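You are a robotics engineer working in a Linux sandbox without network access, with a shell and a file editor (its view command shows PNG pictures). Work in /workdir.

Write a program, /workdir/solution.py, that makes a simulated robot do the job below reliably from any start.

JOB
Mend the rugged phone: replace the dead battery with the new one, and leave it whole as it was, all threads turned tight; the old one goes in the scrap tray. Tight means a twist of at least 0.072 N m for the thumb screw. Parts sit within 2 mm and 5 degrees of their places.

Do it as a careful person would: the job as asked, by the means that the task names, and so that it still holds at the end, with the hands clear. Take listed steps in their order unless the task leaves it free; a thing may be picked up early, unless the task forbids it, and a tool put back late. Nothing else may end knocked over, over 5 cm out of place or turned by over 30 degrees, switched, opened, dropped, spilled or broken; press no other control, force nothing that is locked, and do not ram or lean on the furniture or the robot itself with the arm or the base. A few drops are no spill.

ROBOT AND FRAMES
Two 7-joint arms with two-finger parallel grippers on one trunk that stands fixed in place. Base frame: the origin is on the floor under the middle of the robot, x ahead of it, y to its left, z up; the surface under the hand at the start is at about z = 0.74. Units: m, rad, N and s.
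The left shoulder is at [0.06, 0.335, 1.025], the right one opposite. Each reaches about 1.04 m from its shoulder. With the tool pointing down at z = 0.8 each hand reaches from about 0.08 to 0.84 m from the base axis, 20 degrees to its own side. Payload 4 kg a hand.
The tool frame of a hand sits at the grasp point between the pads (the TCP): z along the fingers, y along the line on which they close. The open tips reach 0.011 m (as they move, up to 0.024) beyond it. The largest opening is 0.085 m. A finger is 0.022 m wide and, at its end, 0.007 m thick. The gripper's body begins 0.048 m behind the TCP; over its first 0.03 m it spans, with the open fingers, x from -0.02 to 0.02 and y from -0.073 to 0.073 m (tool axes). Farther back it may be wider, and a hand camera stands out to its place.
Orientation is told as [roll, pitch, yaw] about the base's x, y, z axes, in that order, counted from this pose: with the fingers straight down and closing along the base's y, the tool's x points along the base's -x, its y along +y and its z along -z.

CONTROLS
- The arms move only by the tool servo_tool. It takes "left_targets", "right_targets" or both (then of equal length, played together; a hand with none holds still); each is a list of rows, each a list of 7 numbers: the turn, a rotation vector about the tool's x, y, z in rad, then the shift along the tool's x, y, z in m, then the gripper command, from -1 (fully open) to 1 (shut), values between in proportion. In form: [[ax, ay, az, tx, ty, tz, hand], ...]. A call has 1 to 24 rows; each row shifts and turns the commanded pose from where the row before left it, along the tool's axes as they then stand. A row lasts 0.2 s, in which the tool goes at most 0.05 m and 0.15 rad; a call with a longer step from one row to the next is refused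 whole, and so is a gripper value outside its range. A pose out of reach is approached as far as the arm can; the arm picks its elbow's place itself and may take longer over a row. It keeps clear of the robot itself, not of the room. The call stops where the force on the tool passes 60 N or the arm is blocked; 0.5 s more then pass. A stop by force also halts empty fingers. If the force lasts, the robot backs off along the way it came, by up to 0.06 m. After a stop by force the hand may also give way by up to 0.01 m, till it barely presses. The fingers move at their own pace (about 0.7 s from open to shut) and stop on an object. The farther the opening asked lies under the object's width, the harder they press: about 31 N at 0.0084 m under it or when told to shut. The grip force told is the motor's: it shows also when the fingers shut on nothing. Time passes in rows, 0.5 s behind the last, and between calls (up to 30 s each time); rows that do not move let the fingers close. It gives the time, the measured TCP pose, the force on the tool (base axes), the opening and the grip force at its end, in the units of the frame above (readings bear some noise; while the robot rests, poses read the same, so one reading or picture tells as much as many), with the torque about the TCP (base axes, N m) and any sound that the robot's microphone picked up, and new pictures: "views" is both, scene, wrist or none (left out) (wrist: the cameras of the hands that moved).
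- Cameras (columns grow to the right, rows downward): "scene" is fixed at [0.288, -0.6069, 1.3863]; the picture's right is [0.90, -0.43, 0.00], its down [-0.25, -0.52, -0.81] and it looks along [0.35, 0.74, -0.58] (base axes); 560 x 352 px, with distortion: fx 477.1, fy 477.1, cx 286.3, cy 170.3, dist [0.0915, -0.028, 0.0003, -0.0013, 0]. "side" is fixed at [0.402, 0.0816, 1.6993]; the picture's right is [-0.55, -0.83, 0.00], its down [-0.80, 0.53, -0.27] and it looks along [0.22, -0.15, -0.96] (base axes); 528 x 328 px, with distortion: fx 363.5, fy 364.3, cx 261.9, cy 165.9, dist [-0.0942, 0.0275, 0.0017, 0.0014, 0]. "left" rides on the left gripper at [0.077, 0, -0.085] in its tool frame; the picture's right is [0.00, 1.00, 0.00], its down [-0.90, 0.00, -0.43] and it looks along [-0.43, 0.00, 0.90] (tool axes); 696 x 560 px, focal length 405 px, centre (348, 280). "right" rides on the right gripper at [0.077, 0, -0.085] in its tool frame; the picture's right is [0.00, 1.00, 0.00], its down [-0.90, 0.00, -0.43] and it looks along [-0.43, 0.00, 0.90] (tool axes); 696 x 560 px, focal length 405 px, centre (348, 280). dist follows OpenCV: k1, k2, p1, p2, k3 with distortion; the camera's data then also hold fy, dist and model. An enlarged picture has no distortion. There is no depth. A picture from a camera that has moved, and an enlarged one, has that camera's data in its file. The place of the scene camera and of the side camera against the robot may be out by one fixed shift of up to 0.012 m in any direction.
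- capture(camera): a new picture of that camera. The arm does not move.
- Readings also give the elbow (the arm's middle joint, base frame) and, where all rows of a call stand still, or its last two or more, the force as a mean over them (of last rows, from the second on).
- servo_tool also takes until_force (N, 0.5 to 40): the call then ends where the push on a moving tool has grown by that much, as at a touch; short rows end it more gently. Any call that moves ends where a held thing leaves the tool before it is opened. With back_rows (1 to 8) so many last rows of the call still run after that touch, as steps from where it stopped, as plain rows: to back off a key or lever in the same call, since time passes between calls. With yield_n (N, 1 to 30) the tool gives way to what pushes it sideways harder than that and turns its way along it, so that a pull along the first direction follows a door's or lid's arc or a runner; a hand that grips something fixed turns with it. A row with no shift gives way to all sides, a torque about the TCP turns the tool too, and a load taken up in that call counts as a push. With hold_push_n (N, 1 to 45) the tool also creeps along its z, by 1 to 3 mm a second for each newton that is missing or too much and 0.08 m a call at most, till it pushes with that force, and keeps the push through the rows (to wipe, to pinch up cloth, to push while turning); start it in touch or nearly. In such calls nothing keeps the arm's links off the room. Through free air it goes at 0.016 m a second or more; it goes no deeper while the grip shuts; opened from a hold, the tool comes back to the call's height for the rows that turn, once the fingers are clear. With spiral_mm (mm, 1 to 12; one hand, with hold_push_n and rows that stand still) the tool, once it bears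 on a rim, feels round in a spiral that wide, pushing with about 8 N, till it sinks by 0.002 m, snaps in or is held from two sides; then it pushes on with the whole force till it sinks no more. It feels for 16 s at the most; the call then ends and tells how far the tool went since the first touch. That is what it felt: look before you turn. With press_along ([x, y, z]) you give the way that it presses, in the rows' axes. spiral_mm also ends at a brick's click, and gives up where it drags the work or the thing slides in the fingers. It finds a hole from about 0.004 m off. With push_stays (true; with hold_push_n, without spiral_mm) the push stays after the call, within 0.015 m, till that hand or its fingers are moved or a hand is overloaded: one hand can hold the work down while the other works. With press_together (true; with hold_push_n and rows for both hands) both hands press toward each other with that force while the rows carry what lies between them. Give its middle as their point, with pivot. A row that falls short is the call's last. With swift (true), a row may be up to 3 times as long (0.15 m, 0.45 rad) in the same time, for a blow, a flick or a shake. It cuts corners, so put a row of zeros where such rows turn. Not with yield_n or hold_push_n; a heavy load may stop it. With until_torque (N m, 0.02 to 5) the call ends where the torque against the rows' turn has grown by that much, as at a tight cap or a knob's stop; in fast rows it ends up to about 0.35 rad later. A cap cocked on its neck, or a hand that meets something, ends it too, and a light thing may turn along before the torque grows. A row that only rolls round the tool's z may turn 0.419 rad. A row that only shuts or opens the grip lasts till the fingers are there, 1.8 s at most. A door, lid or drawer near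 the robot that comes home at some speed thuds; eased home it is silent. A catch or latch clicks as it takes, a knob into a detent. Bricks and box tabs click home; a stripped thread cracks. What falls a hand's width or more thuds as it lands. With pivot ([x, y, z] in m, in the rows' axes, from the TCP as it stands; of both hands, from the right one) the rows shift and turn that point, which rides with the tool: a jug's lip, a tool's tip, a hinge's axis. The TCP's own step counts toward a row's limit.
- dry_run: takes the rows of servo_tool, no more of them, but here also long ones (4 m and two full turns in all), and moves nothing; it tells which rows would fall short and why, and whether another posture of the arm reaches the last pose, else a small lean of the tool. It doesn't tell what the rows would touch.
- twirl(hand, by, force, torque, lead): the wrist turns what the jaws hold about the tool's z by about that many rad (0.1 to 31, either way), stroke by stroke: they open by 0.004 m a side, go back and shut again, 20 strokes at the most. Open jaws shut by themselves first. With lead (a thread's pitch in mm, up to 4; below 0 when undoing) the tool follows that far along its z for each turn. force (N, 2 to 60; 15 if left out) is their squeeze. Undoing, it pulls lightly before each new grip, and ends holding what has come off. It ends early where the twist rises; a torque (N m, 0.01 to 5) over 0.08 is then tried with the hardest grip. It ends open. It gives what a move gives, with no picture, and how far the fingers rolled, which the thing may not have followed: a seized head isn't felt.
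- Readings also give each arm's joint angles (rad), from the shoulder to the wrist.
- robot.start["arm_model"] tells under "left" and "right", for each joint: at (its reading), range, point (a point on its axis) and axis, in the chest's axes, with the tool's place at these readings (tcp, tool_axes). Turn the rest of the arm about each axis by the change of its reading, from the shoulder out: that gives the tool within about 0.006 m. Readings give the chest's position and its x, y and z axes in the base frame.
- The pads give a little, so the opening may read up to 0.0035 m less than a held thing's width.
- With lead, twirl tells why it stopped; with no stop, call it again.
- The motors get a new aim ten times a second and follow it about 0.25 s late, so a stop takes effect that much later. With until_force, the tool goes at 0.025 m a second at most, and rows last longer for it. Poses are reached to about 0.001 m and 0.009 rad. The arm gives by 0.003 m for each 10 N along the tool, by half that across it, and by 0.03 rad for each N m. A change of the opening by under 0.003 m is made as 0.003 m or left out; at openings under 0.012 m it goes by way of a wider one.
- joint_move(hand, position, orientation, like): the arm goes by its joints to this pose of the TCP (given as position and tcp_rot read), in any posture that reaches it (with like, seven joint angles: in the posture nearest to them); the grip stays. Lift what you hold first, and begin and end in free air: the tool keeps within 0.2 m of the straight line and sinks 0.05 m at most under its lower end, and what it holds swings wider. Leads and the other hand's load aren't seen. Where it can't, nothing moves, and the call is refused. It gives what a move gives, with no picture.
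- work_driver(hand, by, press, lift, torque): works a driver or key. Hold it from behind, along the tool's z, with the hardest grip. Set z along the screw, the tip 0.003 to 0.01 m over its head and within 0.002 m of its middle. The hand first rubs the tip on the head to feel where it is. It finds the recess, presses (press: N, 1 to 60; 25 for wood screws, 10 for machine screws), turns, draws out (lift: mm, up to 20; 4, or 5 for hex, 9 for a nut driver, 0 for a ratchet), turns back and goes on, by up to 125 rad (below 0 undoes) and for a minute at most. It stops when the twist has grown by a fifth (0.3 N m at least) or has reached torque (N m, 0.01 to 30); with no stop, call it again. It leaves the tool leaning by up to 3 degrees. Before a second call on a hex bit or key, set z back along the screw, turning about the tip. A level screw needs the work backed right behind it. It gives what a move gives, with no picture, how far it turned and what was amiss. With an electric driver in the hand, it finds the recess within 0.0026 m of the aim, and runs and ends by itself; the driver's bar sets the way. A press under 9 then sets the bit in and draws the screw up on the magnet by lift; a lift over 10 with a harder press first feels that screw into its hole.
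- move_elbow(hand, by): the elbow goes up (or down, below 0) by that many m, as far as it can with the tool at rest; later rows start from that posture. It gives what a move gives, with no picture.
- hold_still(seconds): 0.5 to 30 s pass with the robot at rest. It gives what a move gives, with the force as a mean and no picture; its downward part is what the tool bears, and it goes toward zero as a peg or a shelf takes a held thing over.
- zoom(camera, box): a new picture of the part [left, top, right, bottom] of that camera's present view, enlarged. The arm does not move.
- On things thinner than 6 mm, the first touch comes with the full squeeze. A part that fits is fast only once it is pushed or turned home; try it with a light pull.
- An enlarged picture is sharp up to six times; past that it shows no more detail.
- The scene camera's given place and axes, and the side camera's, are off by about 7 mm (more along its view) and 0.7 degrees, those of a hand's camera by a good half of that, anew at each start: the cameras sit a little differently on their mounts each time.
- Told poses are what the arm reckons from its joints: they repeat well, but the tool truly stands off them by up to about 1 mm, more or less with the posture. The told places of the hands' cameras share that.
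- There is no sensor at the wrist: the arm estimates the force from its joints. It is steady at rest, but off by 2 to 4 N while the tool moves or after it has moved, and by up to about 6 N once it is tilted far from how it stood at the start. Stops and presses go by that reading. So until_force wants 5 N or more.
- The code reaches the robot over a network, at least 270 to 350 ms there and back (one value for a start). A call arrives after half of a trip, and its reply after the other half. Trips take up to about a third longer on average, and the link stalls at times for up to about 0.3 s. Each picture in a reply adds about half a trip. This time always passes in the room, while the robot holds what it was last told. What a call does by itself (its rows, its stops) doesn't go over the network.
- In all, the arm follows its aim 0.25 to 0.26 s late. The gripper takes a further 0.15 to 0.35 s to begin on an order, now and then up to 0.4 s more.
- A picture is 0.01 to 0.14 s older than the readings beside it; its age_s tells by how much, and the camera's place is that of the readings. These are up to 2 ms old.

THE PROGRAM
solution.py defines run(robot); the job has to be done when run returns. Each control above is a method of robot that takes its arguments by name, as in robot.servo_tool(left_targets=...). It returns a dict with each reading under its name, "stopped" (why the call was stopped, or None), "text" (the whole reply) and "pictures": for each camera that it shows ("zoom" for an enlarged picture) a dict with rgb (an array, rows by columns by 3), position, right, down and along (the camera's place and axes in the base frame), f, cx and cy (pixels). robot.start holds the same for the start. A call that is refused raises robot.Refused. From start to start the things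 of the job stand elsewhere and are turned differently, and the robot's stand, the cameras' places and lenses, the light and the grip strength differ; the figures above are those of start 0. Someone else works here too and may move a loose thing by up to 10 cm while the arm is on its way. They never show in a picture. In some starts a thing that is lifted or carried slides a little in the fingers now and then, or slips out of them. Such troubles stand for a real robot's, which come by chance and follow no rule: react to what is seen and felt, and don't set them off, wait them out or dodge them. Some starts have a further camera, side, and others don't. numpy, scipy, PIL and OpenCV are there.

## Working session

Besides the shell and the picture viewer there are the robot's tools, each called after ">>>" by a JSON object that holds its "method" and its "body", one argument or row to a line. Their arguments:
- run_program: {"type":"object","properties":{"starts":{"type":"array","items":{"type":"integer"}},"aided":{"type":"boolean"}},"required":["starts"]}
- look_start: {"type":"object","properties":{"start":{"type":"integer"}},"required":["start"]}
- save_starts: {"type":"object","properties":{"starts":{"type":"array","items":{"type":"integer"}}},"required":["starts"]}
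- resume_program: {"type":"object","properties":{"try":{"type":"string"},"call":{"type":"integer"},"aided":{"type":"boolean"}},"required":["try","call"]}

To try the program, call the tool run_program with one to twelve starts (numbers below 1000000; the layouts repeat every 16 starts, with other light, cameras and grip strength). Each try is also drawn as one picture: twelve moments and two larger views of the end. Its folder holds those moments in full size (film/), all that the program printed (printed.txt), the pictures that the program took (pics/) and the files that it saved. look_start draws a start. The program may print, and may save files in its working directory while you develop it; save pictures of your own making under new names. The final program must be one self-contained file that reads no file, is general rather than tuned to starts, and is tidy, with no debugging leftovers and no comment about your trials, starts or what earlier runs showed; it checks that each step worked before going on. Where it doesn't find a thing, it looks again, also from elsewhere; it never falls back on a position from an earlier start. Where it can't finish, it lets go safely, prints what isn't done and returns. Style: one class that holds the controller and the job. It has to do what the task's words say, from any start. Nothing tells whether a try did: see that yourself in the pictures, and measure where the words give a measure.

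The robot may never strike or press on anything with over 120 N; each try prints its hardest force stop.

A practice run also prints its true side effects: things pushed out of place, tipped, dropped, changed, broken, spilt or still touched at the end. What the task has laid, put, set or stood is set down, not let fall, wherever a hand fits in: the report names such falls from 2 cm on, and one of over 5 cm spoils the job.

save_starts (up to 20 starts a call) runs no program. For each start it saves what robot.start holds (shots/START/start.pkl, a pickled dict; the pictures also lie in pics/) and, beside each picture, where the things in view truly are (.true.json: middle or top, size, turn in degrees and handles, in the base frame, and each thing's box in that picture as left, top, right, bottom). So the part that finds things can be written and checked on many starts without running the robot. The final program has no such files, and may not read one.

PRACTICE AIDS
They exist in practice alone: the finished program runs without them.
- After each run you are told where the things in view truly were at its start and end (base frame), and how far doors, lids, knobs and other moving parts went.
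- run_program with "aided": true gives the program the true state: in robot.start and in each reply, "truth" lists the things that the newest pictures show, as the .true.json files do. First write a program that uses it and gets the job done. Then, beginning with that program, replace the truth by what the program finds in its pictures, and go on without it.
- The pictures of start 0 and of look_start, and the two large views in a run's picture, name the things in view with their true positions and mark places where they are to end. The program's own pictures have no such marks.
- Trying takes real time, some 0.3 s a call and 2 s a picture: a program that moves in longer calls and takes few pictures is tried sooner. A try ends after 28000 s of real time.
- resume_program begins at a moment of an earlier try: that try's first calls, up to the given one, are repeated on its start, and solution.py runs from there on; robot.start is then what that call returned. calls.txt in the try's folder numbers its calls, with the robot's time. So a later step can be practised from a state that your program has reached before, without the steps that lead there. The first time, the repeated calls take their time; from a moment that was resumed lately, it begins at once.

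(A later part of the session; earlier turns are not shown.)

```bash
cd /workdir; wc -l job.py; cp job.py job_v7.py; sed -n 1,420p job.py
```

```text
1110 job.py
"""Replace the battery of a rugged phone that lies in a jig.

The right hand does the work and looks with its own camera; the left hand holds the phone
down while the clips are pulled. The two thumb screws stay standing in the cover.

A hand's stance is (x, y, z, yaw, lean, roll): the point between its shut fingertips, its heading
(the way its camera looks), and how far its wrist is tipped toward that heading and sideways.
A part's frame lies in the middle of its top face. The phone's frame lies in the middle of
the bay, level with the rim, with x toward the phone's lenses.
"""
from collections import namedtuple

import cv2
import numpy as np
from scipy.optimize import least_squares
from scipy.spatial.transform import Rotation

PI = np.pi
View = namedtuple('View', 'rgb camera focal centre')
Part = namedtuple('Part', 'name size colour outline marks seat turn depth entry')


class Trouble(Exception):
    """A step has not worked."""


# ---------------------------------------------------------------------------- geometry

def frame(x=0.0, y=0.0, z=0.0, yaw=0.0, pitch=0.0, roll=0.0):
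    pose = np.eye(4)
    pose[:3, :3] = Rotation.from_euler('xyz', [roll, pitch, yaw]).as_matrix()
    pose[:3, 3] = x, y, z
    return pose


def placed(pose, points):
    return np.asarray(points, float) @ pose[:3, :3].T + pose[:3, 3]


def heading(pose):
    return np.arctan2(pose[1, 0], pose[0, 0])


def tilt(pose):
    return np.arccos(min(1.0, pose[2, 2]))


def nearest_angle(angle, near, period=2 * PI):
    return angle - period * np.round((angle - near) / period)


def stance_at(point, yaw, lean=0.0):
    return np.array([*point, yaw, lean, 0.0])


def stance_of(pose, near_yaw):
    roll, lean, yaw = Rotation.from_matrix(pose[:3, :3]).as_euler('xyz')
    return np.array([*pose[:3, 3], nearest_angle(yaw, near_yaw), lean, roll])


def up(height, normal=(0, 0, 1)):
    """The change of a stance that lifts it by a height, upright or along a normal."""
    return np.r_[height * np.array(normal), 0.0, 0.0, 0.0]


# ---------------------------------------------------------------------------- the robot

TIP = 0.024                         # from the TCP to the shut fingertips
TOOL = frame(z=TIP, pitch=PI)       # the tool's frame in the hand's frame
SHOULDER = np.array([0.06, -0.335, 1.025])
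WRIST, REACH = 0.3335, 0.716        # fingertips to wrist; right shoulder to wrist at the most
CAMERA = frame(-0.077, 0, 0.109, PI / 2, 0, PI - 0.4454)   # right, down and along, in the hand's frame
WIDE = 0.085
LEFT_REST, RIGHT_READY = stance_at((0.38, 0.28, 1.03), 2.1), stance_at((0.48, -0.22, 1.02), -0.2)
LEFT_RESTING = [0.2, 0.1, 0, 1.8, 0, 1.3, 0.8]                  # joint angles
LEFT_HOLDING = [0.35, 0.85, 0, 2.1, 0.6, -0.95, -0.1]           # elbow in, clear of the wall
RIGHT_WORKING = [-0.3, 0.5, -0.95, 1.45, 0.42, 1.42, 2.3]       # elbow out, the wrist free to roll


def tip_rise(opening, lean=0.0):
    """How far the fingers' lowest corner stands above the stance's point."""
    rise = np.interp(opening, [0.016, 0.03, 0.045, 0.055, 0.065, 0.075, 0.085],
                     [0.0, 0.0007, 0.0026, 0.0043, 0.0066, 0.0096, 0.0133])
    return rise * np.cos(lean) - 0.011 * abs(np.sin(lean))


def stretch(stance):
    return np.linalg.norm(placed(frame(*stance), [0, 0, WRIST]) - SHOULDER)


def bearing(point):
    return np.arctan2(point[1] - SHOULDER[1], point[0] - SHOULDER[0])


def within_reach(point, yaw):
    """The most upright stance at a point that the right arm reaches."""
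    side = -1 if np.cos(yaw - bearing(point)) > 0 else 1
    stances = [stance_at(point, yaw, side * lean) for lean in np.arange(0, 0.7, 0.02)]
    return next((s for s in stances if stretch(s) <= REACH), min(stances, key=stretch))


def drawn_in(stance):
    """A stance, pulled level toward the right shoulder as far as the arm's reach needs."""
    wrist = placed(frame(*stance), [0, 0, WRIST]) - SHOULDER
    excess = max(0.0, 1 - np.sqrt(REACH ** 2 - wrist[2] ** 2) / np.linalg.norm(wrist[:2]))
    return stance - np.r_[excess * wrist[:2], 0, 0, 0, 0]


def roll_range(point):
    """The headings between which the right wrist rolls freely over a point."""
    return bearing(point) - 5.75, bearing(point) - 0.15


def line(start, goal, step, turn=0.14):
    """Stances from start (left out) to goal, at most a step and a turn apart."""
    change = goal - start
    length = np.linalg.norm(change[:3]) + TIP * np.linalg.norm(change[4:])
    count = max(length / step, np.linalg.norm(change[3:]) / turn)
    return list(np.linspace(start, goal, int(count) + 2)[1:])


def stroke_on(axis):
    """The stances of one stroke round an upright screw, by rising heading; the tips end at axis."""
    strokes = []
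    for lean in (0, 0.2, 0.25, 0.3, 0.35, 0.4, 0.45):
        aside = 0.005 if lean else 0.0
        stances = [stance_at(axis - [aside * np.cos(yaw), aside * np.sin(yaw), tip_rise(HEAD, lean)], yaw, lean)
                   for yaw in np.arange(*roll_range(axis), 0.147 if lean else 0.399)]
        strokes.append([stance for stance in stances if stretch(stance + up(0.004)) <= REACH])
        if len(strokes[-1]) >= 15:
            break
    return max(strokes, key=len)


# ---------------------------------------------------------------------------- the things

def box_edge(x, z, length, width, tone):
    """Rows of point, outward normal and tone: the mix of R, G and B that falls outward."""
    rows = []
    for nx, ny, half, run in ((1, 0, length, width), (-1, 0, length, width),
                              (0, 1, width, length), (0, -1, width, length)):
        for t in np.linspace(0.0012 - run / 2, run / 2 - 0.0012, int(run / 0.002) + 1):
            rows.append([x + nx * half / 2 - ny * t, ny * half / 2 + nx * t, z, nx, ny, 0, *tone])
    return np.array(rows)


def ring_edge(x, z, radius, tone):
    return np.array([[x + radius * np.cos(a), radius * np.sin(a), z, np.cos(a), np.sin(a), 0, *tone]
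                     for a in np.arange(20) * PI / 10])


SCREW_X, HEAD, HEAD_HEIGHT, PITCH = 0.0591, 0.016, 0.009, 0.0007
FREE_TURNS = 5.0                    # the turns after which a screw leaves its thread
TIGHT = 0.1                         # the twist at which a screw is taken to be tight
CARRY = 0.008                       # of a carried part's underside over the phone's rim
MAT_Z, TABLE_Z = -0.0255, -0.0295   # below the phone's rim
NOMINAL_RIM = 0.769
LEVEL = 0.035                       # the tilt up to which a part counts as lying flat
STRIPES = np.vstack([box_edge(0.011 * i, 0.0008, 0.004, 0.04, (-1, 0, 0)) for i in range(-3, 4)])
OPEN_PHONE = np.vstack([ring_edge(SCREW_X, 0, 0.0025, (0, 0, -1)), ring_edge(-SCREW_X, 0, 0.0025, (0, 0, -1)),
                        box_edge(0, 0, 0.1068, 0.0468, (0, 0, -1))])
PHONE_SIDES = np.array([[x, side * 0.039, 0, 0, side, 0, -1, 0, 0]
                        for side in (1, -1) for x in np.arange(0.02, 0.055, 0.002)])
SCREW_HOLE = ring_edge(0, 0, 0.0025, (0, 0, -1))
BRACKET_EDGE = box_edge(0, 0, 0.0118, 0.0539, (0.7, 0.3, 0))
CONNECTOR_EDGE = box_edge(0, 0, 0.0359, 0.0149, (1, -0.3, -0.7))
COVER_EDGE = np.vstack([STRIPES, box_edge(0, 0, 0.134, 0.058, (1, 0, -1))])
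LABEL_X, LABEL_SIZE = -0.0173, (0.0105, 0.0355)
NEW_LABEL = box_edge(LABEL_X, 0.0002, *LABEL_SIZE, (1, 0, 0))
DEAD_LABEL = box_edge(LABEL_X, 0.0002, *LABEL_SIZE, (1, -1, 0))

# marks: the edges that show best; seat: x and z in the phone's frame; turn: the hand's heading against the
# part's; depth: of the fingertips below the top face; entry: the height over the seat where it can first catch.
COVER = Part('cover', (0.134, 0.058, 0.0109), 'orange', COVER_EDGE, COVER_EDGE, (0, 0.0053), -PI, 0.0045, 0.0063)
BRACKET = Part('bracket', (0.012, 0.054, 0.005), 'white', BRACKET_EDGE, BRACKET_EDGE,
               (-0.012, -0.0005), -1.5 * PI, 0.0042, 0.0058)
CONNECTOR = Part('connector', (0.036, 0.015, 0.008), 'warm', CONNECTOR_EDGE, CONNECTOR_EDGE,
                 (0.0281, -0.0005), -PI, 0.0043, 0.004)
NEW_BATTERY = Part('new battery', (0.054, 0.045, 0.007), 'green',
                   np.vstack([NEW_LABEL, box_edge(0, 0, 0.054, 0.045, (-0.3, 1, -0.5))]), NEW_LABEL,
                   (-0.008, -0.0056), -0.5 * PI, 0.0045, 0.013)
DEAD_BATTERY = NEW_BATTERY._replace(
    name='dead battery', colour='grey', marks=DEAD_LABEL,
    outline=np.vstack([DEAD_LABEL, DEAD_LABEL, box_edge(0, 0, 0.054, 0.045, (0, 0, 0))]))
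TRAY = Part('scrap tray', (0.11, 0.13, 0.026), 'red', *[None] * 6)
MAT = Part('mat', (0.216, 0.216, 0.004), 'blue', *[None] * 6)
CLIPS = (BRACKET.name, CONNECTOR.name)
BATTERIES = {DEAD_BATTERY.name: 'red', NEW_BATTERY.name: 'white'}   # with the colours of their labels

# The views of the cover that calibrate the hand's camera: aim (x, y), heading and height.
SURVEY = ((-0.05, -0.05, 0, 0.22), (0, -0.09, 0, 0.19), (0, 0.09, 0, 0.19), (0, 0, 0, 0.15),
          (0, 0, -0.5 * PI, 0.15), (-0.08, 0, -0.5 * PI, 0.19), (0, 0, -1.5 * PI, 0.15),
          (-0.03, -0.03, -PI, 0.19), (0, 0.08, -PI, 0.17), (0, -0.08, -PI, 0.17), (0, 0, -PI, 0.15))
# The offsets at which a part is tried in its seat.
SEARCH = 0.00065 * np.array([(0, 0), (0, -1), (0, 1), (-1, 0), (1, 0), (-1, -1), (1, 1), (1, -1), (-1, 1), (0, 0),
                             (0, -2), (0, 2), (-2, 0), (2, 0), (-1, -2), (1, 2), (1, -2), (-1, 2)])


# ---------------------------------------------------------------------------- seeing

def project(view, points):
    local = (points - view.camera[:3, 3]) @ view.camera[:3, :3]
    return view.centre + view.focal * local[..., :2] / np.maximum(local[..., 2:], 1e-3)


def sample(image, pixels, outside=0):
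    pixels = np.clip(pixels, -1e4, 1e4).astype(np.float32)
    return cv2.remap(image, pixels[..., 0], pixels[..., 1], cv2.INTER_LINEAR, borderValue=outside)


def ground_grid(centre, half, z, step=0.002):
    offsets = np.arange(-half, half + step / 2, step)
    x, y = np.meshgrid(centre[0] + offsets, centre[1] + offsets, indexing='ij')
    return np.stack([x, y, np.full_like(x, z)], -1)


def colour_map(rgb, colour):
    """1 where the picture has the colour, -1 where it has another, 0 where it is too dark to tell."""
    r, g, b = cv2.GaussianBlur(rgb, (0, 0), 1.0).transpose(2, 0, 1)
    value = np.maximum(np.maximum(r, g), b)
    light = np.percentile(value[::8, ::8], 75)
    mask = {'orange': (g < 0.82 * r) & (b < 0.62 * r) & (g - b > 0.14 * r),
            'warm': (g < 0.88 * r) & (b < 0.8 * r) & (g - b > 0.04 * r),
            'grey': (np.minimum(r, b) > 0.78 * value) & (value < 0.72 * light),
            'red': (g < 0.62 * r) & (g - b < 0.12 * r),
            'green': (g > 1.2 * r) & (g > 1.08 * b),
            'blue': (b > 1.15 * g) & (b > 1.5 * r),
            'white': (b > 0.88 * r) & (r > 0.72 * b) & (r > 0.7 * light),
            'table': (r > 0.85 * g) & (g > 0.8 * r) & (b < g) & (b > 0.6 * g) & (g > 0.45 * light)}[colour]
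    return np.where(mask & (value > 0.2 * light), 1, np.where(value > 0.4 * light, -1, 0)).astype(np.float32)


def inside(points, pose, length, width):
    local = (points - pose[:3, 3]) @ pose[:3, :3]
    return (abs(local[..., 0]) <= length / 2) & (abs(local[..., 1]) <= width / 2)


def spot(view, part, centre, half, z, count=1, penalty=1):
    """The best matches of a part's coloured top at height z, as (score, pose); its colour round it counts against."""
    length, width = part.size[:2]
    grid = ground_grid(centre, half + length / 2, z)
    colours = sample(colour_map(view.rgb, part.colour), project(view, grid))
    if part.name in BATTERIES:      # fill in what is printed on it
        colours = cv2.morphologyEx(colours, cv2.MORPH_CLOSE, np.ones((2 * round(80 * min(length, width)) + 1,) * 2))
    stencil = ground_grid((0, 0), 0.002 * np.ceil(np.hypot(length, width) / 0.004 + 6), 0)
    yaws = np.arange(-15, 15) * PI / 30
    scores = []
    for yaw in yaws:
        core = inside(stencil, frame(yaw=yaw), length, width).astype(np.float32)
        band = inside(stencil, frame(yaw=yaw), length + 0.02, width + 0.02) - core
        scores.append(cv2.filter2D(colours, -1, core / core.sum(), borderType=cv2.BORDER_CONSTANT)
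                      - cv2.filter2D(colours.clip(0), -1, penalty * band / band.sum(), borderType=cv2.BORDER_CONSTANT))
    scores = np.array(scores)
    matches = []
    for _ in range(count):
        k, i, j = np.unravel_index(scores.argmax(), scores.shape)
        matches.append((scores[k, i, j], frame(*grid[i, j], yaws[k])))
        scores[:, np.linalg.norm(grid - grid[i, j], axis=-1) < max(length, width) / 2] = -1
    return matches


def image_normals(view, outline, pose):
    points, outward = placed(pose, outline[:, :3]), outline[:, 3:6] @ pose[:3, :3].T
    pixels = project(view, points)
    along = project(view, points + 1e-4 * np.cross(pose[:3, 2], outward)) - pixels
    normals = along[:, ::-1] * [1, -1] / np.linalg.norm(along, axis=1, keepdims=True)
    return pixels, normals * np.sign(((project(view, points + 1e-4 * outward) - pixels) * normals).sum(1))[:, None]


def contrast(fall, tone):
    """How much a tone falls across an edge; where none is given, how much the colour changes."""
    return np.where(tone.any(-1), (fall * tone).sum(-1), abs(fall).mean(-1))


def snap(view, outline, pose, span, turn=0.06):
    """Shifts and turns a pose in its own plane to where the outline meets the most edges."""
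    soft = cv2.GaussianBlur(view.rgb, (0, 0), 1.2)
    shifts = ground_grid((0, 0), span, 0, 0.0008).reshape(-1, 1, 3)
    best = []
    for yaw in np.linspace(-turn, turn, 2 * int(np.ceil(turn / 0.03)) + 1):
        turned = pose @ frame(yaw=yaw)
        normals = image_normals(view, outline, turned)[1]
        pixels = project(view, placed(turned, outline[:, :3] + shifts))
        fall = contrast(sample(soft, pixels - 1.5 * normals) - sample(soft, pixels + 1.5 * normals), outline[:, 6:])
        score = (fall / (abs(fall) + 20)).mean(1)
        best.append((score.max(), turned @ frame(*shifts[score.argmax(), 0])))
    return max(best, key=lambda match: match[0])[1]


def find_edges(view, outline, pose, reach):
    """For each outline point: the edge near it in the picture, its normal, and whether it is clear."""
    pixels, normals = image_normals(view, outline, pose)
    steps = np.arange(-reach - 1.5, reach + 1.6, 0.5)
    line = pixels[:, None] + steps[:, None] * normals[:, None]
    profile = sum(sample(view.rgb, line + side * normals[:, None, ::-1] * [1, -1]) for side in (-1, 0, 1)) / 3
    fall = contrast(profile[:, :-4] - profile[:, 4:], outline[:, None, 6:])
    rows, peak = np.arange(len(fall)), fall[:, 1:-1].argmax(1) + 1
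    before, top, after = fall[rows, peak - 1], fall[rows, peak], fall[rows, peak + 1]
    offset = steps[peak + 2] + 0.25 * np.clip((before - after) / np.minimum(before - 2 * top + after, -1e-6), -2, 2)
    in_view = (pixels > 8).all(1) & (pixels < np.array(view.rgb.shape[1::-1]) - 8).all(1)
    return pixels + offset[:, None] * normals, normals, in_view & (top > 7) & (top >= before) & (top >= after)


def misfit(view, outline, pose, edges):
    pixels, normals, clear = edges
    return ((project(view, placed(pose, outline[:, :3])) - pixels) * normals).sum(1)[clear]


FLAT = np.array([3e-3, 3e-3, 1e-6, 0.1, 1e-5, 1e-5])
LYING = np.array([5e-3, 5e-3, 5e-3, 0.1, 1e-5, 1e-5])
FREE = np.array([5e-3, 5e-3, 5e-3, 0.1, 0.1, 0.1])


def fit(view, outline, start, slack):
    """The pose that lays an outline on its edges, and the share of the outline that then agrees."""
    change = np.zeros(6)
    for reach in (3.5, 2.5, 2):
        edges = find_edges(view, outline, start @ frame(*change * slack), reach)
        change = least_squares(lambda c: np.r_[misfit(view, outline, start @ frame(*c * slack), edges), 0.5 * c],
                               change, loss='cauchy', f_scale=0.5, max_nfev=25).x
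    pose = start @ frame(*change * slack)
    return pose, (abs(misfit(view, outline, pose, edges)) < 1).sum() / len(outline)


def match(view, part, rough):
    """Fits a part from a rough pose: lying flat, unless a tilt explains the picture clearly better."""
    level = frame(*rough[:3, 3], heading(rough))
    flat = fit(view, part.outline, snap(view, part.outline, level, 0.005), LYING)
    starts = [flat[0], snap(view, part.outline, rough, 0.003, 0)]
    if 0.3 < flat[1] < 0.8:
        starts += [snap(view, part.outline, flat[0] @ frame(0, 0, 0, 0, *slope), 0.004, 0.03)
                   for slope in ((0.35, 0), (-0.35, 0), (0, 0.35), (0, -0.35))]
    tilted = max((fit(view, part.outline, start, FREE) for start in starts), key=lambda found: found[1])
    return tilted if tilted[1] > flat[1] + 0.1 else flat


def right_way(view, pose):
    """Tells whether a battery's body lies on that side of its label on which a pose has it."""
    def colours(offsets):
        points = [[(LABEL_X + x, y, 0) for y in np.linspace(-0.016, 0.016, 17)] for x in offsets]
        return sample(view.rgb, project(view, placed(pose, points)))

    body = np.median(colours((-0.0075, 0.0075)), axis=(0, 1))
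    here, opposite = (np.median(abs(colours(way * np.arange(0.012, 0.042, 0.002)) - body).sum(-1)) for way in (1, -1))
    return here < opposite


def rough_poses(view, part, near, half):
    """Where a part may lie: at a pose, or at its height and up to a distance from it."""
    yield near
    for score, patch in spot(view, part, near[:3, 3], half, near[2, 3], count=3):
        yaw = nearest_angle(heading(patch), heading(near), PI)
        if score > 0.25:
            yield from (frame(*patch[:3, 3], yaw + way * PI / 2) for way in range(4 if part.name in BATTERIES else 1))
    if part.name in BATTERIES:
        label = part._replace(size=LABEL_SIZE, colour=BATTERIES[part.name])
        for score, patch in spot(view, label, near[:3, 3], half + 0.02, near[2, 3], count=3, penalty=3):
            if score > 0.1:
                yield from (patch @ frame(yaw=way) @ frame(-LABEL_X) for way in (0, PI))


def recognise(view, part, near, half):
    """Finds a part at the height of a pose and up to a distance from it; gives its pose, or None."""
    best, best_share = None, 0.6
    for rough in rough_poses(view, part, near, half):
        pose, share = match(view, part, rough)
        if share > best_share and (part.name not in BATTERIES or right_way(view, pose)):
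            best, best_share = pose, share
        if best_share > 0.9:
            break
    return best


def slide_along(view, marks, pose, direction):
    """How far a part lies off a pose in one direction, by the edges that face that way; None if unseen."""
    marks = marks[marks[:, 3:6] @ pose[:3, :3].T @ direction > 0.9]
    shifts = np.arange(-0.0045, 0.0045, 0.00005)
    points = placed(pose, marks[:, :3]) + shifts[:, None, None] * direction
    soft = cv2.GaussianBlur(view.rgb, (0, 0), 1.0)
    inner, outer = (sample(soft, project(view, points + side * direction)) for side in (-0.0004, 0.0004))
    fall = ((inner - outer) * marks[:, 6:]).sum(-1).mean(1)
    return shifts[fall.argmax()] if fall.max() > 8 else None


def free_spots(view, centre, half, z, size, colour, count):
    """Separate places of a given size where nothing lies; those of the colour and near the centre first."""
    grid = ground_grid(centre, half, z)
    pixels = project(view, grid)
    soft = cv2.GaussianBlur(np.log(view.rgb + 20), (0, 0), 1.5)
    slope = np.hypot(*np.gradient(soft, axis=(0, 1))).max(-1).astype(np.float32)
    ground = np.maximum(colour_map(view.rgb, 'blue'), colour_map(view.rgb, 'table'))
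    taken = (sample(slope, pixels, 1) > 0.03) | (sample(ground, pixels) < 0.5)
    other = sample(colour_map(view.rgb, colour), pixels) < 0.5
    window = (int(size[1] / 0.002), int(size[0] / 0.002))
    cost = (cv2.blur(30 * taken + 0.3 * other, window, borderType=cv2.BORDER_REPLICATE)
            + np.linalg.norm(grid[..., :2] - centre[:2], axis=-1))
    spots = []
    for _ in range(count):
        spots.append(grid[np.unravel_index(cost.argmin(), cost.shape)])
        cost[(abs(grid - spots[-1])[..., :2] < 0.85 * np.array(size)).all(-1)] = np.inf
    return spots


def corrected(view, fix):
    return view._replace(camera=view.camera @ frame(*fix))


def calibrate(views, poses, z):
    """The hand camera's mounting error and the cover's pose, from views of its stripes at height z."""
    scale = np.array([1e-3] * 3 + [3e-3] * 3 + [1e-3, 1e-3, 3e-3, 1e-4])
    edges = [find_edges(view, STRIPES, pose, 2) for view, pose in zip(views, poses)]

    def unpack(unknowns):
        values = unknowns * scale
        outline = STRIPES + np.pad(STRIPES[:, 3:6] * values[9], ((0, 0), (0, 6)))
        return values[:6], frame(*poses[-1][:2, 3] + values[6:8], z, heading(poses[-1]) + values[8]), outline

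    def errors(unknowns):
        fix, cover, outline = unpack(unknowns)
        return [misfit(corrected(view, fix), outline, cover, found) for view, found in zip(views, edges)]
```

```bash
cd /workdir; sed -n 420,800p job.py
```

```text
        return [misfit(corrected(view, fix), outline, cover, found) for view, found in zip(views, edges)]

    solved = least_squares(lambda unknowns: np.concatenate(errors(unknowns) + [0.1 * unknowns[:6]]),
                           np.zeros(10), loss='soft_l1', f_scale=0.3).x
    return *unpack(solved)[:2], max(np.median(abs(error)) for error in errors(solved))


# ---------------------------------------------------------------------------- the job

class Mender:
    """The controller and the job."""

    def __init__(self, robot):
        self.robot, self.reply = robot, robot.start
        self.opening = {'left': WIDE, 'right': WIDE}
        self.stance, self.aim = {}, {}
        for hand in self.opening:
            self.follow(hand)
        self.camera_fix = np.zeros(6)
        self.phone = frame(0.64, -0.05, NOMINAL_RIM)
        self.places = {}            # where each thing was last seen or put
        self.spots = []             # free places to put things down
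        self.load = None            # the part in the right hand
        self.held = None            # its pose in the hand's frame
        self.undone = {1: 0.0, -1: 0.0}   # turns, for the far and the near screw
        self.head_top = {}          # of each screw when it is tight
        self.snapped = False

    # ------------------------------------------------------------------------ moving

    def hand_pose(self, hand='right'):
        roll, pitch, yaw = self.reply[hand + '_tcp_rot']
        return frame(*self.reply[hand + '_position'], yaw, pitch, roll) @ frame(z=-TIP)

    def follow(self, hand):
        """Goes on from where the hand really is."""
        pose = self.hand_pose(hand)
        self.aim[hand] = pose @ TOOL
        self.stance[hand] = stance_of(pose, np.mean(roll_range(pose[:3, 3])) if hand == 'right' else 1.0)

    def play(self, steps, hand='right', **options):
        """Runs (stance, opening) pairs as rows; tells whether the arm got through them all."""
        for first in range(0, len(steps), 24):
            batch, rows = steps[first:first + 24], []
            path = np.array([self.stance[hand]] + [stance for stance, _ in batch])
            for stance, opening in batch:
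                change = np.linalg.inv(self.aim[hand]) @ frame(*stance) @ TOOL
                row = np.r_[Rotation.from_matrix(change[:3, :3]).as_rotvec(), change[:3, 3]]
                row = np.where(abs(row) < [3e-4] * 3 + [1e-4] * 3, 0, row.round(4))
                change[:3, :3], change[:3, 3] = Rotation.from_rotvec(row[:3]).as_matrix(), row[3:]
                self.aim[hand] = self.aim[hand] @ change
                rows.append([*row.tolist(), float(np.clip(1 - 2 * opening / WIDE, -1, 1))])
            self.stance[hand], self.opening[hand] = batch[-1]
            self.reply = self.robot.servo_tool(**{hand + '_targets': rows}, **options)
            self.snapped |= any(text.startswith('heard') and 'snap' in text for text in self.reply['text'].splitlines())
            stopped = self.reply['stopped'] or ('out of reach' if 'out of reach' in self.reply['text'] else '')
            if stopped:
                self.follow(hand)
            if "row's line" in stopped:
                way = np.linspace(path[:-1], path[1:], 200).reshape(-1, 6)
                distance = np.linalg.norm((way - self.stance[hand]) * np.repeat([1, 0.2], 3), axis=1)
                self.stance[hand] = way[distance.argmin()]
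                self.aim[hand] = frame(*self.stance[hand]) @ TOOL
            if self.load and ('left the tool' in stopped or self.reply['right_width'] < self.opening['right'] + 0.004):
                self.lose_load()
            if stopped:
                return False
        return True

    def trim(self, share):
        """Lets the next rows make up for a share of the right hand's level error."""
        self.aim['right'][:2, 3] += share * (self.reply['right_position'] - self.aim['right'][:3, 3])[:2]

    def move(self, *path, hand='right', opening=None, step=0.04, turn=0.14, **options):
        """Goes through stances in straight lines, and comes to rest at each."""
        opening = self.opening[hand] if opening is None else opening
        stances = []
        for start, goal in zip((self.stance[hand], *path), path):
            if abs(goal - start).max() > 1e-4 or goal is path[-1]:
                stances += line(start, goal, step, turn) + [goal]
        if hand == 'right':
            stances = [drawn_in(stance) for stance in stances]
        return self.play([(stance, opening) for stance in stances], hand, **options)

    def headroom(self, stance):
        """How far a stance lies above the height at which the hand and its load clear the things on the table."""
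        if not self.load:
            return stance[2] - self.phone[2, 3] - 0.035
        corners = [(x, y, -1) for x in (-0.5, 0.5) for y in (-0.5, 0.5)] * np.array(self.load.size)
        return placed(frame(*stance) @ self.held, corners)[:, 2].min() - self.phone[2, 3] - CARRY

    def travel(self, goal, opening=None, exact=True):
        """Takes the right hand to a stance by a way that clears the things on the table."""
        path = [stance + up(max(0, -self.headroom(stance))) for stance in (self.stance['right'], goal)] + [goal]
        pace = {} if self.load else dict(step=0.05, turn=0.42, swift=True)
        if not self.move(*path, opening=opening, **pace) and (exact or self.reply['stopped']):
            raise Trouble('the right hand did not get through: ' + (self.reply['stopped'] or 'out of reach'))
        self.aim['right'][:3, 3] += 0.4 * (self.reply['right_position'] - self.aim['right'][:3, 3])

    def swing(self, hand, stance, posture, retries=5):
        """Takes a hand to a stance by its joints, into a given posture; the way is not always found at once."""
        try:
            self.reply = self.robot.joint_move(hand=hand, position=(frame(*stance) @ TOOL)[:3, 3].tolist(),
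                                               orientation=[0.0, float(stance[4]), float(stance[3])], like=posture)
        except self.robot.Refused:
            if not retries:
                raise
            return self.swing(hand, stance, posture, retries - 1)
        self.follow(hand)
        if self.reply['stopped']:
            raise Trouble(f'the {hand} hand did not get through: ' + self.reply['stopped'])

    def rise(self, height, step=0.004, hand='right'):
        return self.move(self.stance[hand] + up(height), hand=hand, step=step)

    def grip(self, opening, hand='right'):
        self.play([(self.stance[hand], opening)], hand)
        return self.reply[hand + '_width']

    def touch(self, target, normal=(0, 0, 1), hand='right'):
        """Lowers the hand onto something that should stop it at a point; gives how high above that it ends."""
        gap = np.inf
        for _ in range(4):
            here = self.stance[hand]
            goal = here + up((target - here[:3]) @ normal - 0.009, normal)
            free = self.play([(stance, self.opening[hand]) for stance in line(here, goal, 0.0018)], hand, until_force=6)
            before, gap = gap, (self.hand_pose(hand)[:3, 3] - target) @ normal
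            if free or gap < 0.001 or gap > before - 0.0004:
                break
        return gap

    def feel(self, point, yaw=-PI, push=False, doubt=0.0):
        """The height at which the shut fingertips meet something near a point, whose height may be in doubt."""
        stance = within_reach(point + [0, 0, 0.012], yaw) + up(-0.012)
        stance[:3] -= 0.008 * np.sign(stance[4]) * frame(yaw=yaw)[:3, 0] + [0, 0, tip_rise(0, stance[4])]
        self.travel(stance + up(0.007 + doubt), 0.0)
        self.touch(stance[:3] - [0, 0, doubt])
        if push:
            self.push()
        height = point[2] + self.hand_pose()[2, 3] - stance[2]
        self.rise(0.01)
        return height

    def push(self):
        """Pushes down firmly on what the right hand touches, and eases off again."""
        self.move(self.stance['right'] + up(-0.027), step=0.002, until_force=32)
        self.rise(self.hand_pose()[2, 3] - self.stance['right'][2])

    def bear_down(self, stances, force, hand='right', **options):
        """Goes through stances while the shut fingertips press straight down."""
        down = -self.aim[hand][2, :3]
        self.play([(stance, 0.0) for stance in stances], hand, hold_push_n=force, press_along=down.tolist(), **options)

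    # ------------------------------------------------------------------------ looking

    def picture(self):
        shot = self.robot.capture(camera='right')['pictures']['right']
        return corrected(View(np.asarray(shot['rgb'], np.float32), self.hand_pose() @ CAMERA, shot['f'],
                              np.array([shot['cx'], shot['cy']]) - 0.5), self.camera_fix)

    def look(self, point, yaw, height=0.15):
        """A picture of a point, from the empty right hand's camera at a height above it."""
        hand = point + placed(frame(yaw=yaw), CAMERA[:3, 2] * height / CAMERA[2, 2] - CAMERA[:3, 3])
        hand[2] = max(hand[2], self.phone[2, 3] + 0.015)
        self.travel(stance_at(hand, yaw), WIDE, exact=False)
        return self.picture()

    def sweep(self, centre, z):
        """Wide views of a place and then of its surroundings, each with the point that it is aimed at."""
        for dx, dy in ((0, 0), (-0.05, -0.15), (-0.05, 0.15), (-0.2, -0.05), (-0.15, -0.3), (-0.2, 0.2)):
            point = np.array([centre[0] + dx, centre[1] + dy, z])
            yield self.look(point, bearing(point) - 0.4, 0.3), point

    def grasp_yaw(self, pose, turn):
        low, high = roll_range(pose[:3, 3])
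        return nearest_angle(heading(pose) + turn, np.clip(turn, low + PI / 2, high - PI / 2), PI)

    def measure(self, part, guess):
        """A close look at a part near where it should be; gives its pose, or None."""
        view = self.look(guess[:3, 3], self.grasp_yaw(guess, part.turn))
        pose, share = fit(view, part.marks, snap(view, part.marks, guess, 0.004), FLAT)
        return pose if share > 0.85 and tilt(guess) < LEVEL else recognise(view, part, guess, 0.05)

    def seek(self, part, centre):
        """Seeks a part in its seat, on the table and on the phone."""
        self.free_phone()
        rim = self.phone[2, 3]
        pose = self.measure(part, self.seat_of(part)) if self.on_phone(frame(*centre[:2])) else None
        if pose is not None:
            return pose
        for view, point in self.sweep(centre, rim + MAT_Z):
            for around, half, z in ((point, 0.2, rim + MAT_Z + part.size[2]), (self.phone[:3, 3], 0.12, rim + 0.004)):
                rough = recognise(view, part, frame(*around[:2], z, heading(self.phone)), half)
                if rough is not None and abs(rough[2, 3] - z) < 0.025 and rough[0, 3] < self.phone[0, 3] + 0.14:
                    pose = recognise(self.look(rough[:3, 3], self.grasp_yaw(rough, part.turn)), part, rough, 0.05)
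                    if pose is not None:
                        return pose
        raise Trouble(f'the {part.name} was not found')

    def find(self, part):
        """A part's pose, by a close look where it was last or else by a search."""
        guess = self.places[part.name]
        pose = None if np.isnan(guess[2, 3]) else self.measure(part, guess)
        self.places[part.name] = self.seek(part, guess[:3, 3]) if pose is None else pose
        return self.places[part.name]

    def place_of(self, part):
        """Where a part was last seen or put; one that has been lost is sought."""
        return self.find(part) if np.isnan(self.places[part.name][2, 3]) else self.places[part.name]

    def find_area(self, area, z):
        """The pose of the mat or the tray, from a view that is aimed at it."""
        guess = self.places.get(area.name, self.phone)
        for view, point in self.sweep(guess[:3, 3], z):
            score, pose = spot(view, area, point, 0.25, z)[0]
            if score > 0.25 and np.linalg.norm(pose[:2, 3] - point[:2]) > 0.04:
                point = pose[:3, 3]
                score, pose = spot(self.look(point, bearing(point) - 0.4, 0.3), area, point, 0.1, z)[0]
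            if score > 0.35:
                self.places[area.name] = pose
                return pose
        raise Trouble(f'the {area.name} was not found')

    def choose_spots(self, part):
        """Looks for free places for a part: on the mat, or for the cover on the table before it."""
        centre, size, colour = self.places[MAT.name][:3, 3], (max(0.07, part.size[0] + 0.036), 0.07), 'blue'
        if part is COVER:
            centre, size, colour = centre + [-0.19, 0.04, TABLE_Z - MAT_Z], (0.16, 0.11), 'table'
        view = self.look(centre, bearing(centre) - 0.4, 0.26)
        self.spots = free_spots(view, centre, 0.17, centre[2], size, colour, 3)

    def measure_phone(self, yaw):
        """Measures the open phone by its bay and its screw holes; gives the picture."""
        for turn in (0, 0.4, -0.4):
            view = self.look(self.phone[:3, 3], yaw + turn)
            pose, share = fit(view, OPEN_PHONE, snap(view, OPEN_PHONE, self.phone, 0.002, 0.03), FLAT)
            if share > 0.45:
                self.phone = pose
                return view
        raise Trouble('the open phone was not seen in its jig')

    def hole_spacing(self):
        """How far apart the phone's screw holes seem to be; farther when the phone has been raised."""
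        view = self.picture()
        far, near = (fit(view, SCREW_HOLE, snap(view, SCREW_HOLE, self.phone @ frame(x), 0.006, 0), FLAT)[0]
                     for x in (SCREW_X, -SCREW_X))
        return np.linalg.norm(far[:3, 3] - near[:3, 3])

    def phone_swell(self):
        """How much too wide the phone seems to be; more when it has been raised."""
        view = self.picture()
        return sum(slide_along(view, PHONE_SIDES, self.phone, side * self.phone[:3, 1]) or 0.0 for side in (1, -1))

    def seat_of(self, part):
        return self.phone @ frame(part.seat[0], 0, part.seat[1])

    def in_seat(self, part, pose, within=0.003):
        return np.linalg.norm(pose[:3, 3] - self.seat_of(part)[:3, 3]) < within and tilt(pose) < 0.12

    def on_phone(self, pose):
        return inside(pose[:3, 3], self.phone, 0.2, 0.11)

    def find_tray(self):
        return self.find_area(TRAY, self.phone[2, 3] + MAT_Z + TRAY.size[2] / 2)

    def scrapped(self):
        """Looks whether the dead battery lies in the tray."""
        tray, top = self.find_tray(), self.phone[2, 3] + MAT_Z + DEAD_BATTERY.size[2]
        view = self.look(tray[:3, 3], bearing(tray[:3, 3]) - 0.4, 0.2)
        score, pose = spot(view, DEAD_BATTERY, tray[:3, 3], 0.02, top)[0]
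        return inside((pose if score > 0.5 else self.find(DEAD_BATTERY))[:3, 3], tray, *TRAY.size[:2])

    def load_offset(self):
        """How far the held part lies off its assumed place along the hand's x; None if it isn't seen."""
        hand = self.hand_pose()
        return slide_along(self.picture(), self.load.marks, hand @ self.held, hand[:3, 0])

    # ------------------------------------------------------------------------ handling

    def take(self, part, pose, turn, aside=0.0):
        """Grips a part and lifts it a little; tells whether the fingers got hold of it."""
        yaw, rim = self.grasp_yaw(pose, turn), self.phone[2, 3]
        width = part.size[1] if abs(np.cos(turn)) > 0.5 else part.size[0]
        opening, seated, flat = width + 0.009, self.in_seat(part, pose), tilt(pose) < LEVEL
        if flat or seated:
            pose = frame(*pose[:2, 3], (self.seat_of(part) if seated else pose)[2, 3], heading(pose))
        grasp = frame(yaw=yaw - heading(pose)) @ frame(aside)
        if flat or seated:
            leans = [within_reach([*place[:2, 3], rim + 0.02], yaw)[4] for place in (pose, self.seat_of(part))]
            lean = max(leans, key=abs)
        else:
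            leans = [lean for lean in np.arange(-0.6, 0.61, 0.02)
                     if stretch(stance_of(pose @ grasp @ frame(pitch=lean), yaw) + up(0.03)) <= REACH]
            if not leans:
                return False
            lean = min(leans, key=abs)
        grasp = grasp @ frame(pitch=lean)
        top, normal = stance_of(pose @ grasp, yaw), pose[:3, 2]
        ready = top + up(0.007 - tip_rise(opening, lean), normal)
        above = max(0.0, rim + 0.006 - pose[2, 3] - 0.007) + (0.0 if flat else 0.02)
        self.travel(ready + up(above), opening)
        if above < 0.002 or self.move(ready, step=0.005, until_force=8) or self.stance['right'][2] < ready[2] + 0.002:
            gap = self.touch(top[:3] - (part.size[2] + tip_rise(opening, lean)) * normal, normal)
            on_ground = pose[2, 3] - part.size[2] + gap < rim + MAT_Z + 0.0012
            if flat and on_ground and abs(gap) < 0.005:
                sight = placed(frame(yaw=self.grasp_yaw(pose, part.turn)), CAMERA[:3, 2])
                pose[:3, 3] += sight * gap / sight[2]
                top, gap = stance_of(pose @ grasp, yaw), 0.0
            depth = min(part.depth if flat or seated else part.size[2], part.size[2] - gap - 0.0007)
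            if depth > 0.0025:
                self.move(top + up(-depth - tip_rise(width, lean), normal), step=0.002)
                if abs(self.grip(width - 0.009) - width) < 0.003:
                    self.lift(part, pose, grasp)
                    return True
                self.grip(opening)
        self.rise(0.012)
        return False

    def lift(self, part, pose, grasp):
        """Notes how a gripped part sits in the hand, lifts it clear and, if it lay tilted, holds it level."""
        x, _, z = placed(np.linalg.inv(self.hand_pose()), pose[:3, 3])
        self.load, self.held = part, np.linalg.inv(grasp)
        self.held[:3, 3] = x, 0, z
        self.held[0, 3] += self.load_offset() or 0.0
        in_bay = self.on_phone(pose) and pose[2, 3] < self.phone[2, 3] - 0.002
        if part is COVER and self.in_seat(part, pose):
            return self.ease_off()
        if tilt(pose) > 0.12 and self.on_phone(pose):
            uphill = np.array([0, 0, 1]) - pose[2, 2] * pose[:3, 2]
            self.move(self.stance['right'] + up(0.003, uphill / np.linalg.norm(uphill)), step=0.002)
        caught = part.name in BATTERIES and in_bay and not self.ease_out(pose)
        start = self.hand_pose()[2, 3]
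        while self.hand_pose()[2, 3] < start + 0.005:
            if caught or self.stance['right'][2] > start + 0.025 or not self.rise(0.008, 0.002):
                self.release()
                raise Trouble(f'the {part.name} did not come along')
        if tilt(pose) > LEVEL:
            self.rise(max(0.0, -self.headroom(self.stance['right'])), 0.01)
            self.move(stance_at(self.stance['right'][:3], self.stance['right'][3], stance_of(grasp, 0)[4]))

    def ease_off(self):
        """Raises the gripped cover a little; if the phone comes along, sets it back and frees the screws anew."""
        swell = self.phone_swell()
        self.rise(0.012, 0.002)
        if self.phone_swell() > swell + 0.0008:
            self.rise(-0.012, 0.002)
            self.release()
            for side in self.undone:
                self.undone[side] = FREE_TURNS
                self.run_screw(side, FREE_TURNS - 0.3)
                self.run_screw(side, FREE_TURNS + 0.5)
            raise Trouble('a screw still held the cover')

    def ease_out(self, pose):
        """Raises a gripped battery past the lip of the bay; tells whether it got there and the phone stayed down."""
        across, spacing, start = self.phone[:3, 1], self.hole_spacing(), self.hand_pose()[2, 3]
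        askew = nearest_angle(heading(pose) - heading(self.phone), 0, PI)
        middle = self.stance['right'] - np.r_[across * ((pose - self.phone)[:3, 3] @ across), askew, 0, 0]
        for aside in (0, 0.0008, -0.0008, 0.0016, -0.0016):
            stance = middle + np.r_[aside * across, 0, 0, 0]
            self.move(stance, stance + up(0.005), step=0.002)
            if self.hand_pose()[2, 3] > start + 0.003 and self.hole_spacing() < spacing + 0.001:
                return True
            self.move(stance, step=0.002)
        return False

    def drag(self, part):
        """Wipes across a part to draw it along: on the phone toward its seat, else toward a free place."""
        pose = self.find(part)
        way = ((self.seat_of(part)[:3, 3] if self.on_phone(pose) else self.spots[0]) - pose[:3, 3]) * [1, 1, 0]
        way *= min(part.size[:2]) / 3 / (np.linalg.norm(way) + 1e-9)
        stance = within_reach(pose[:3, 3] - way, self.grasp_yaw(pose, part.turn))
        self.travel(stance + up(0.012), 0.0)
        self.touch(stance[:3])
        here = self.stance['right']
        self.bear_down([here] * 4 + line(here, here + np.r_[2 * way, 0, 0, 0], 0.002), 8)
        self.rise(0.018)
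        self.follow('right')

    def shift(self, part):
        """Takes a part by whichever sides can be gripped, and lays it on a free place."""
```

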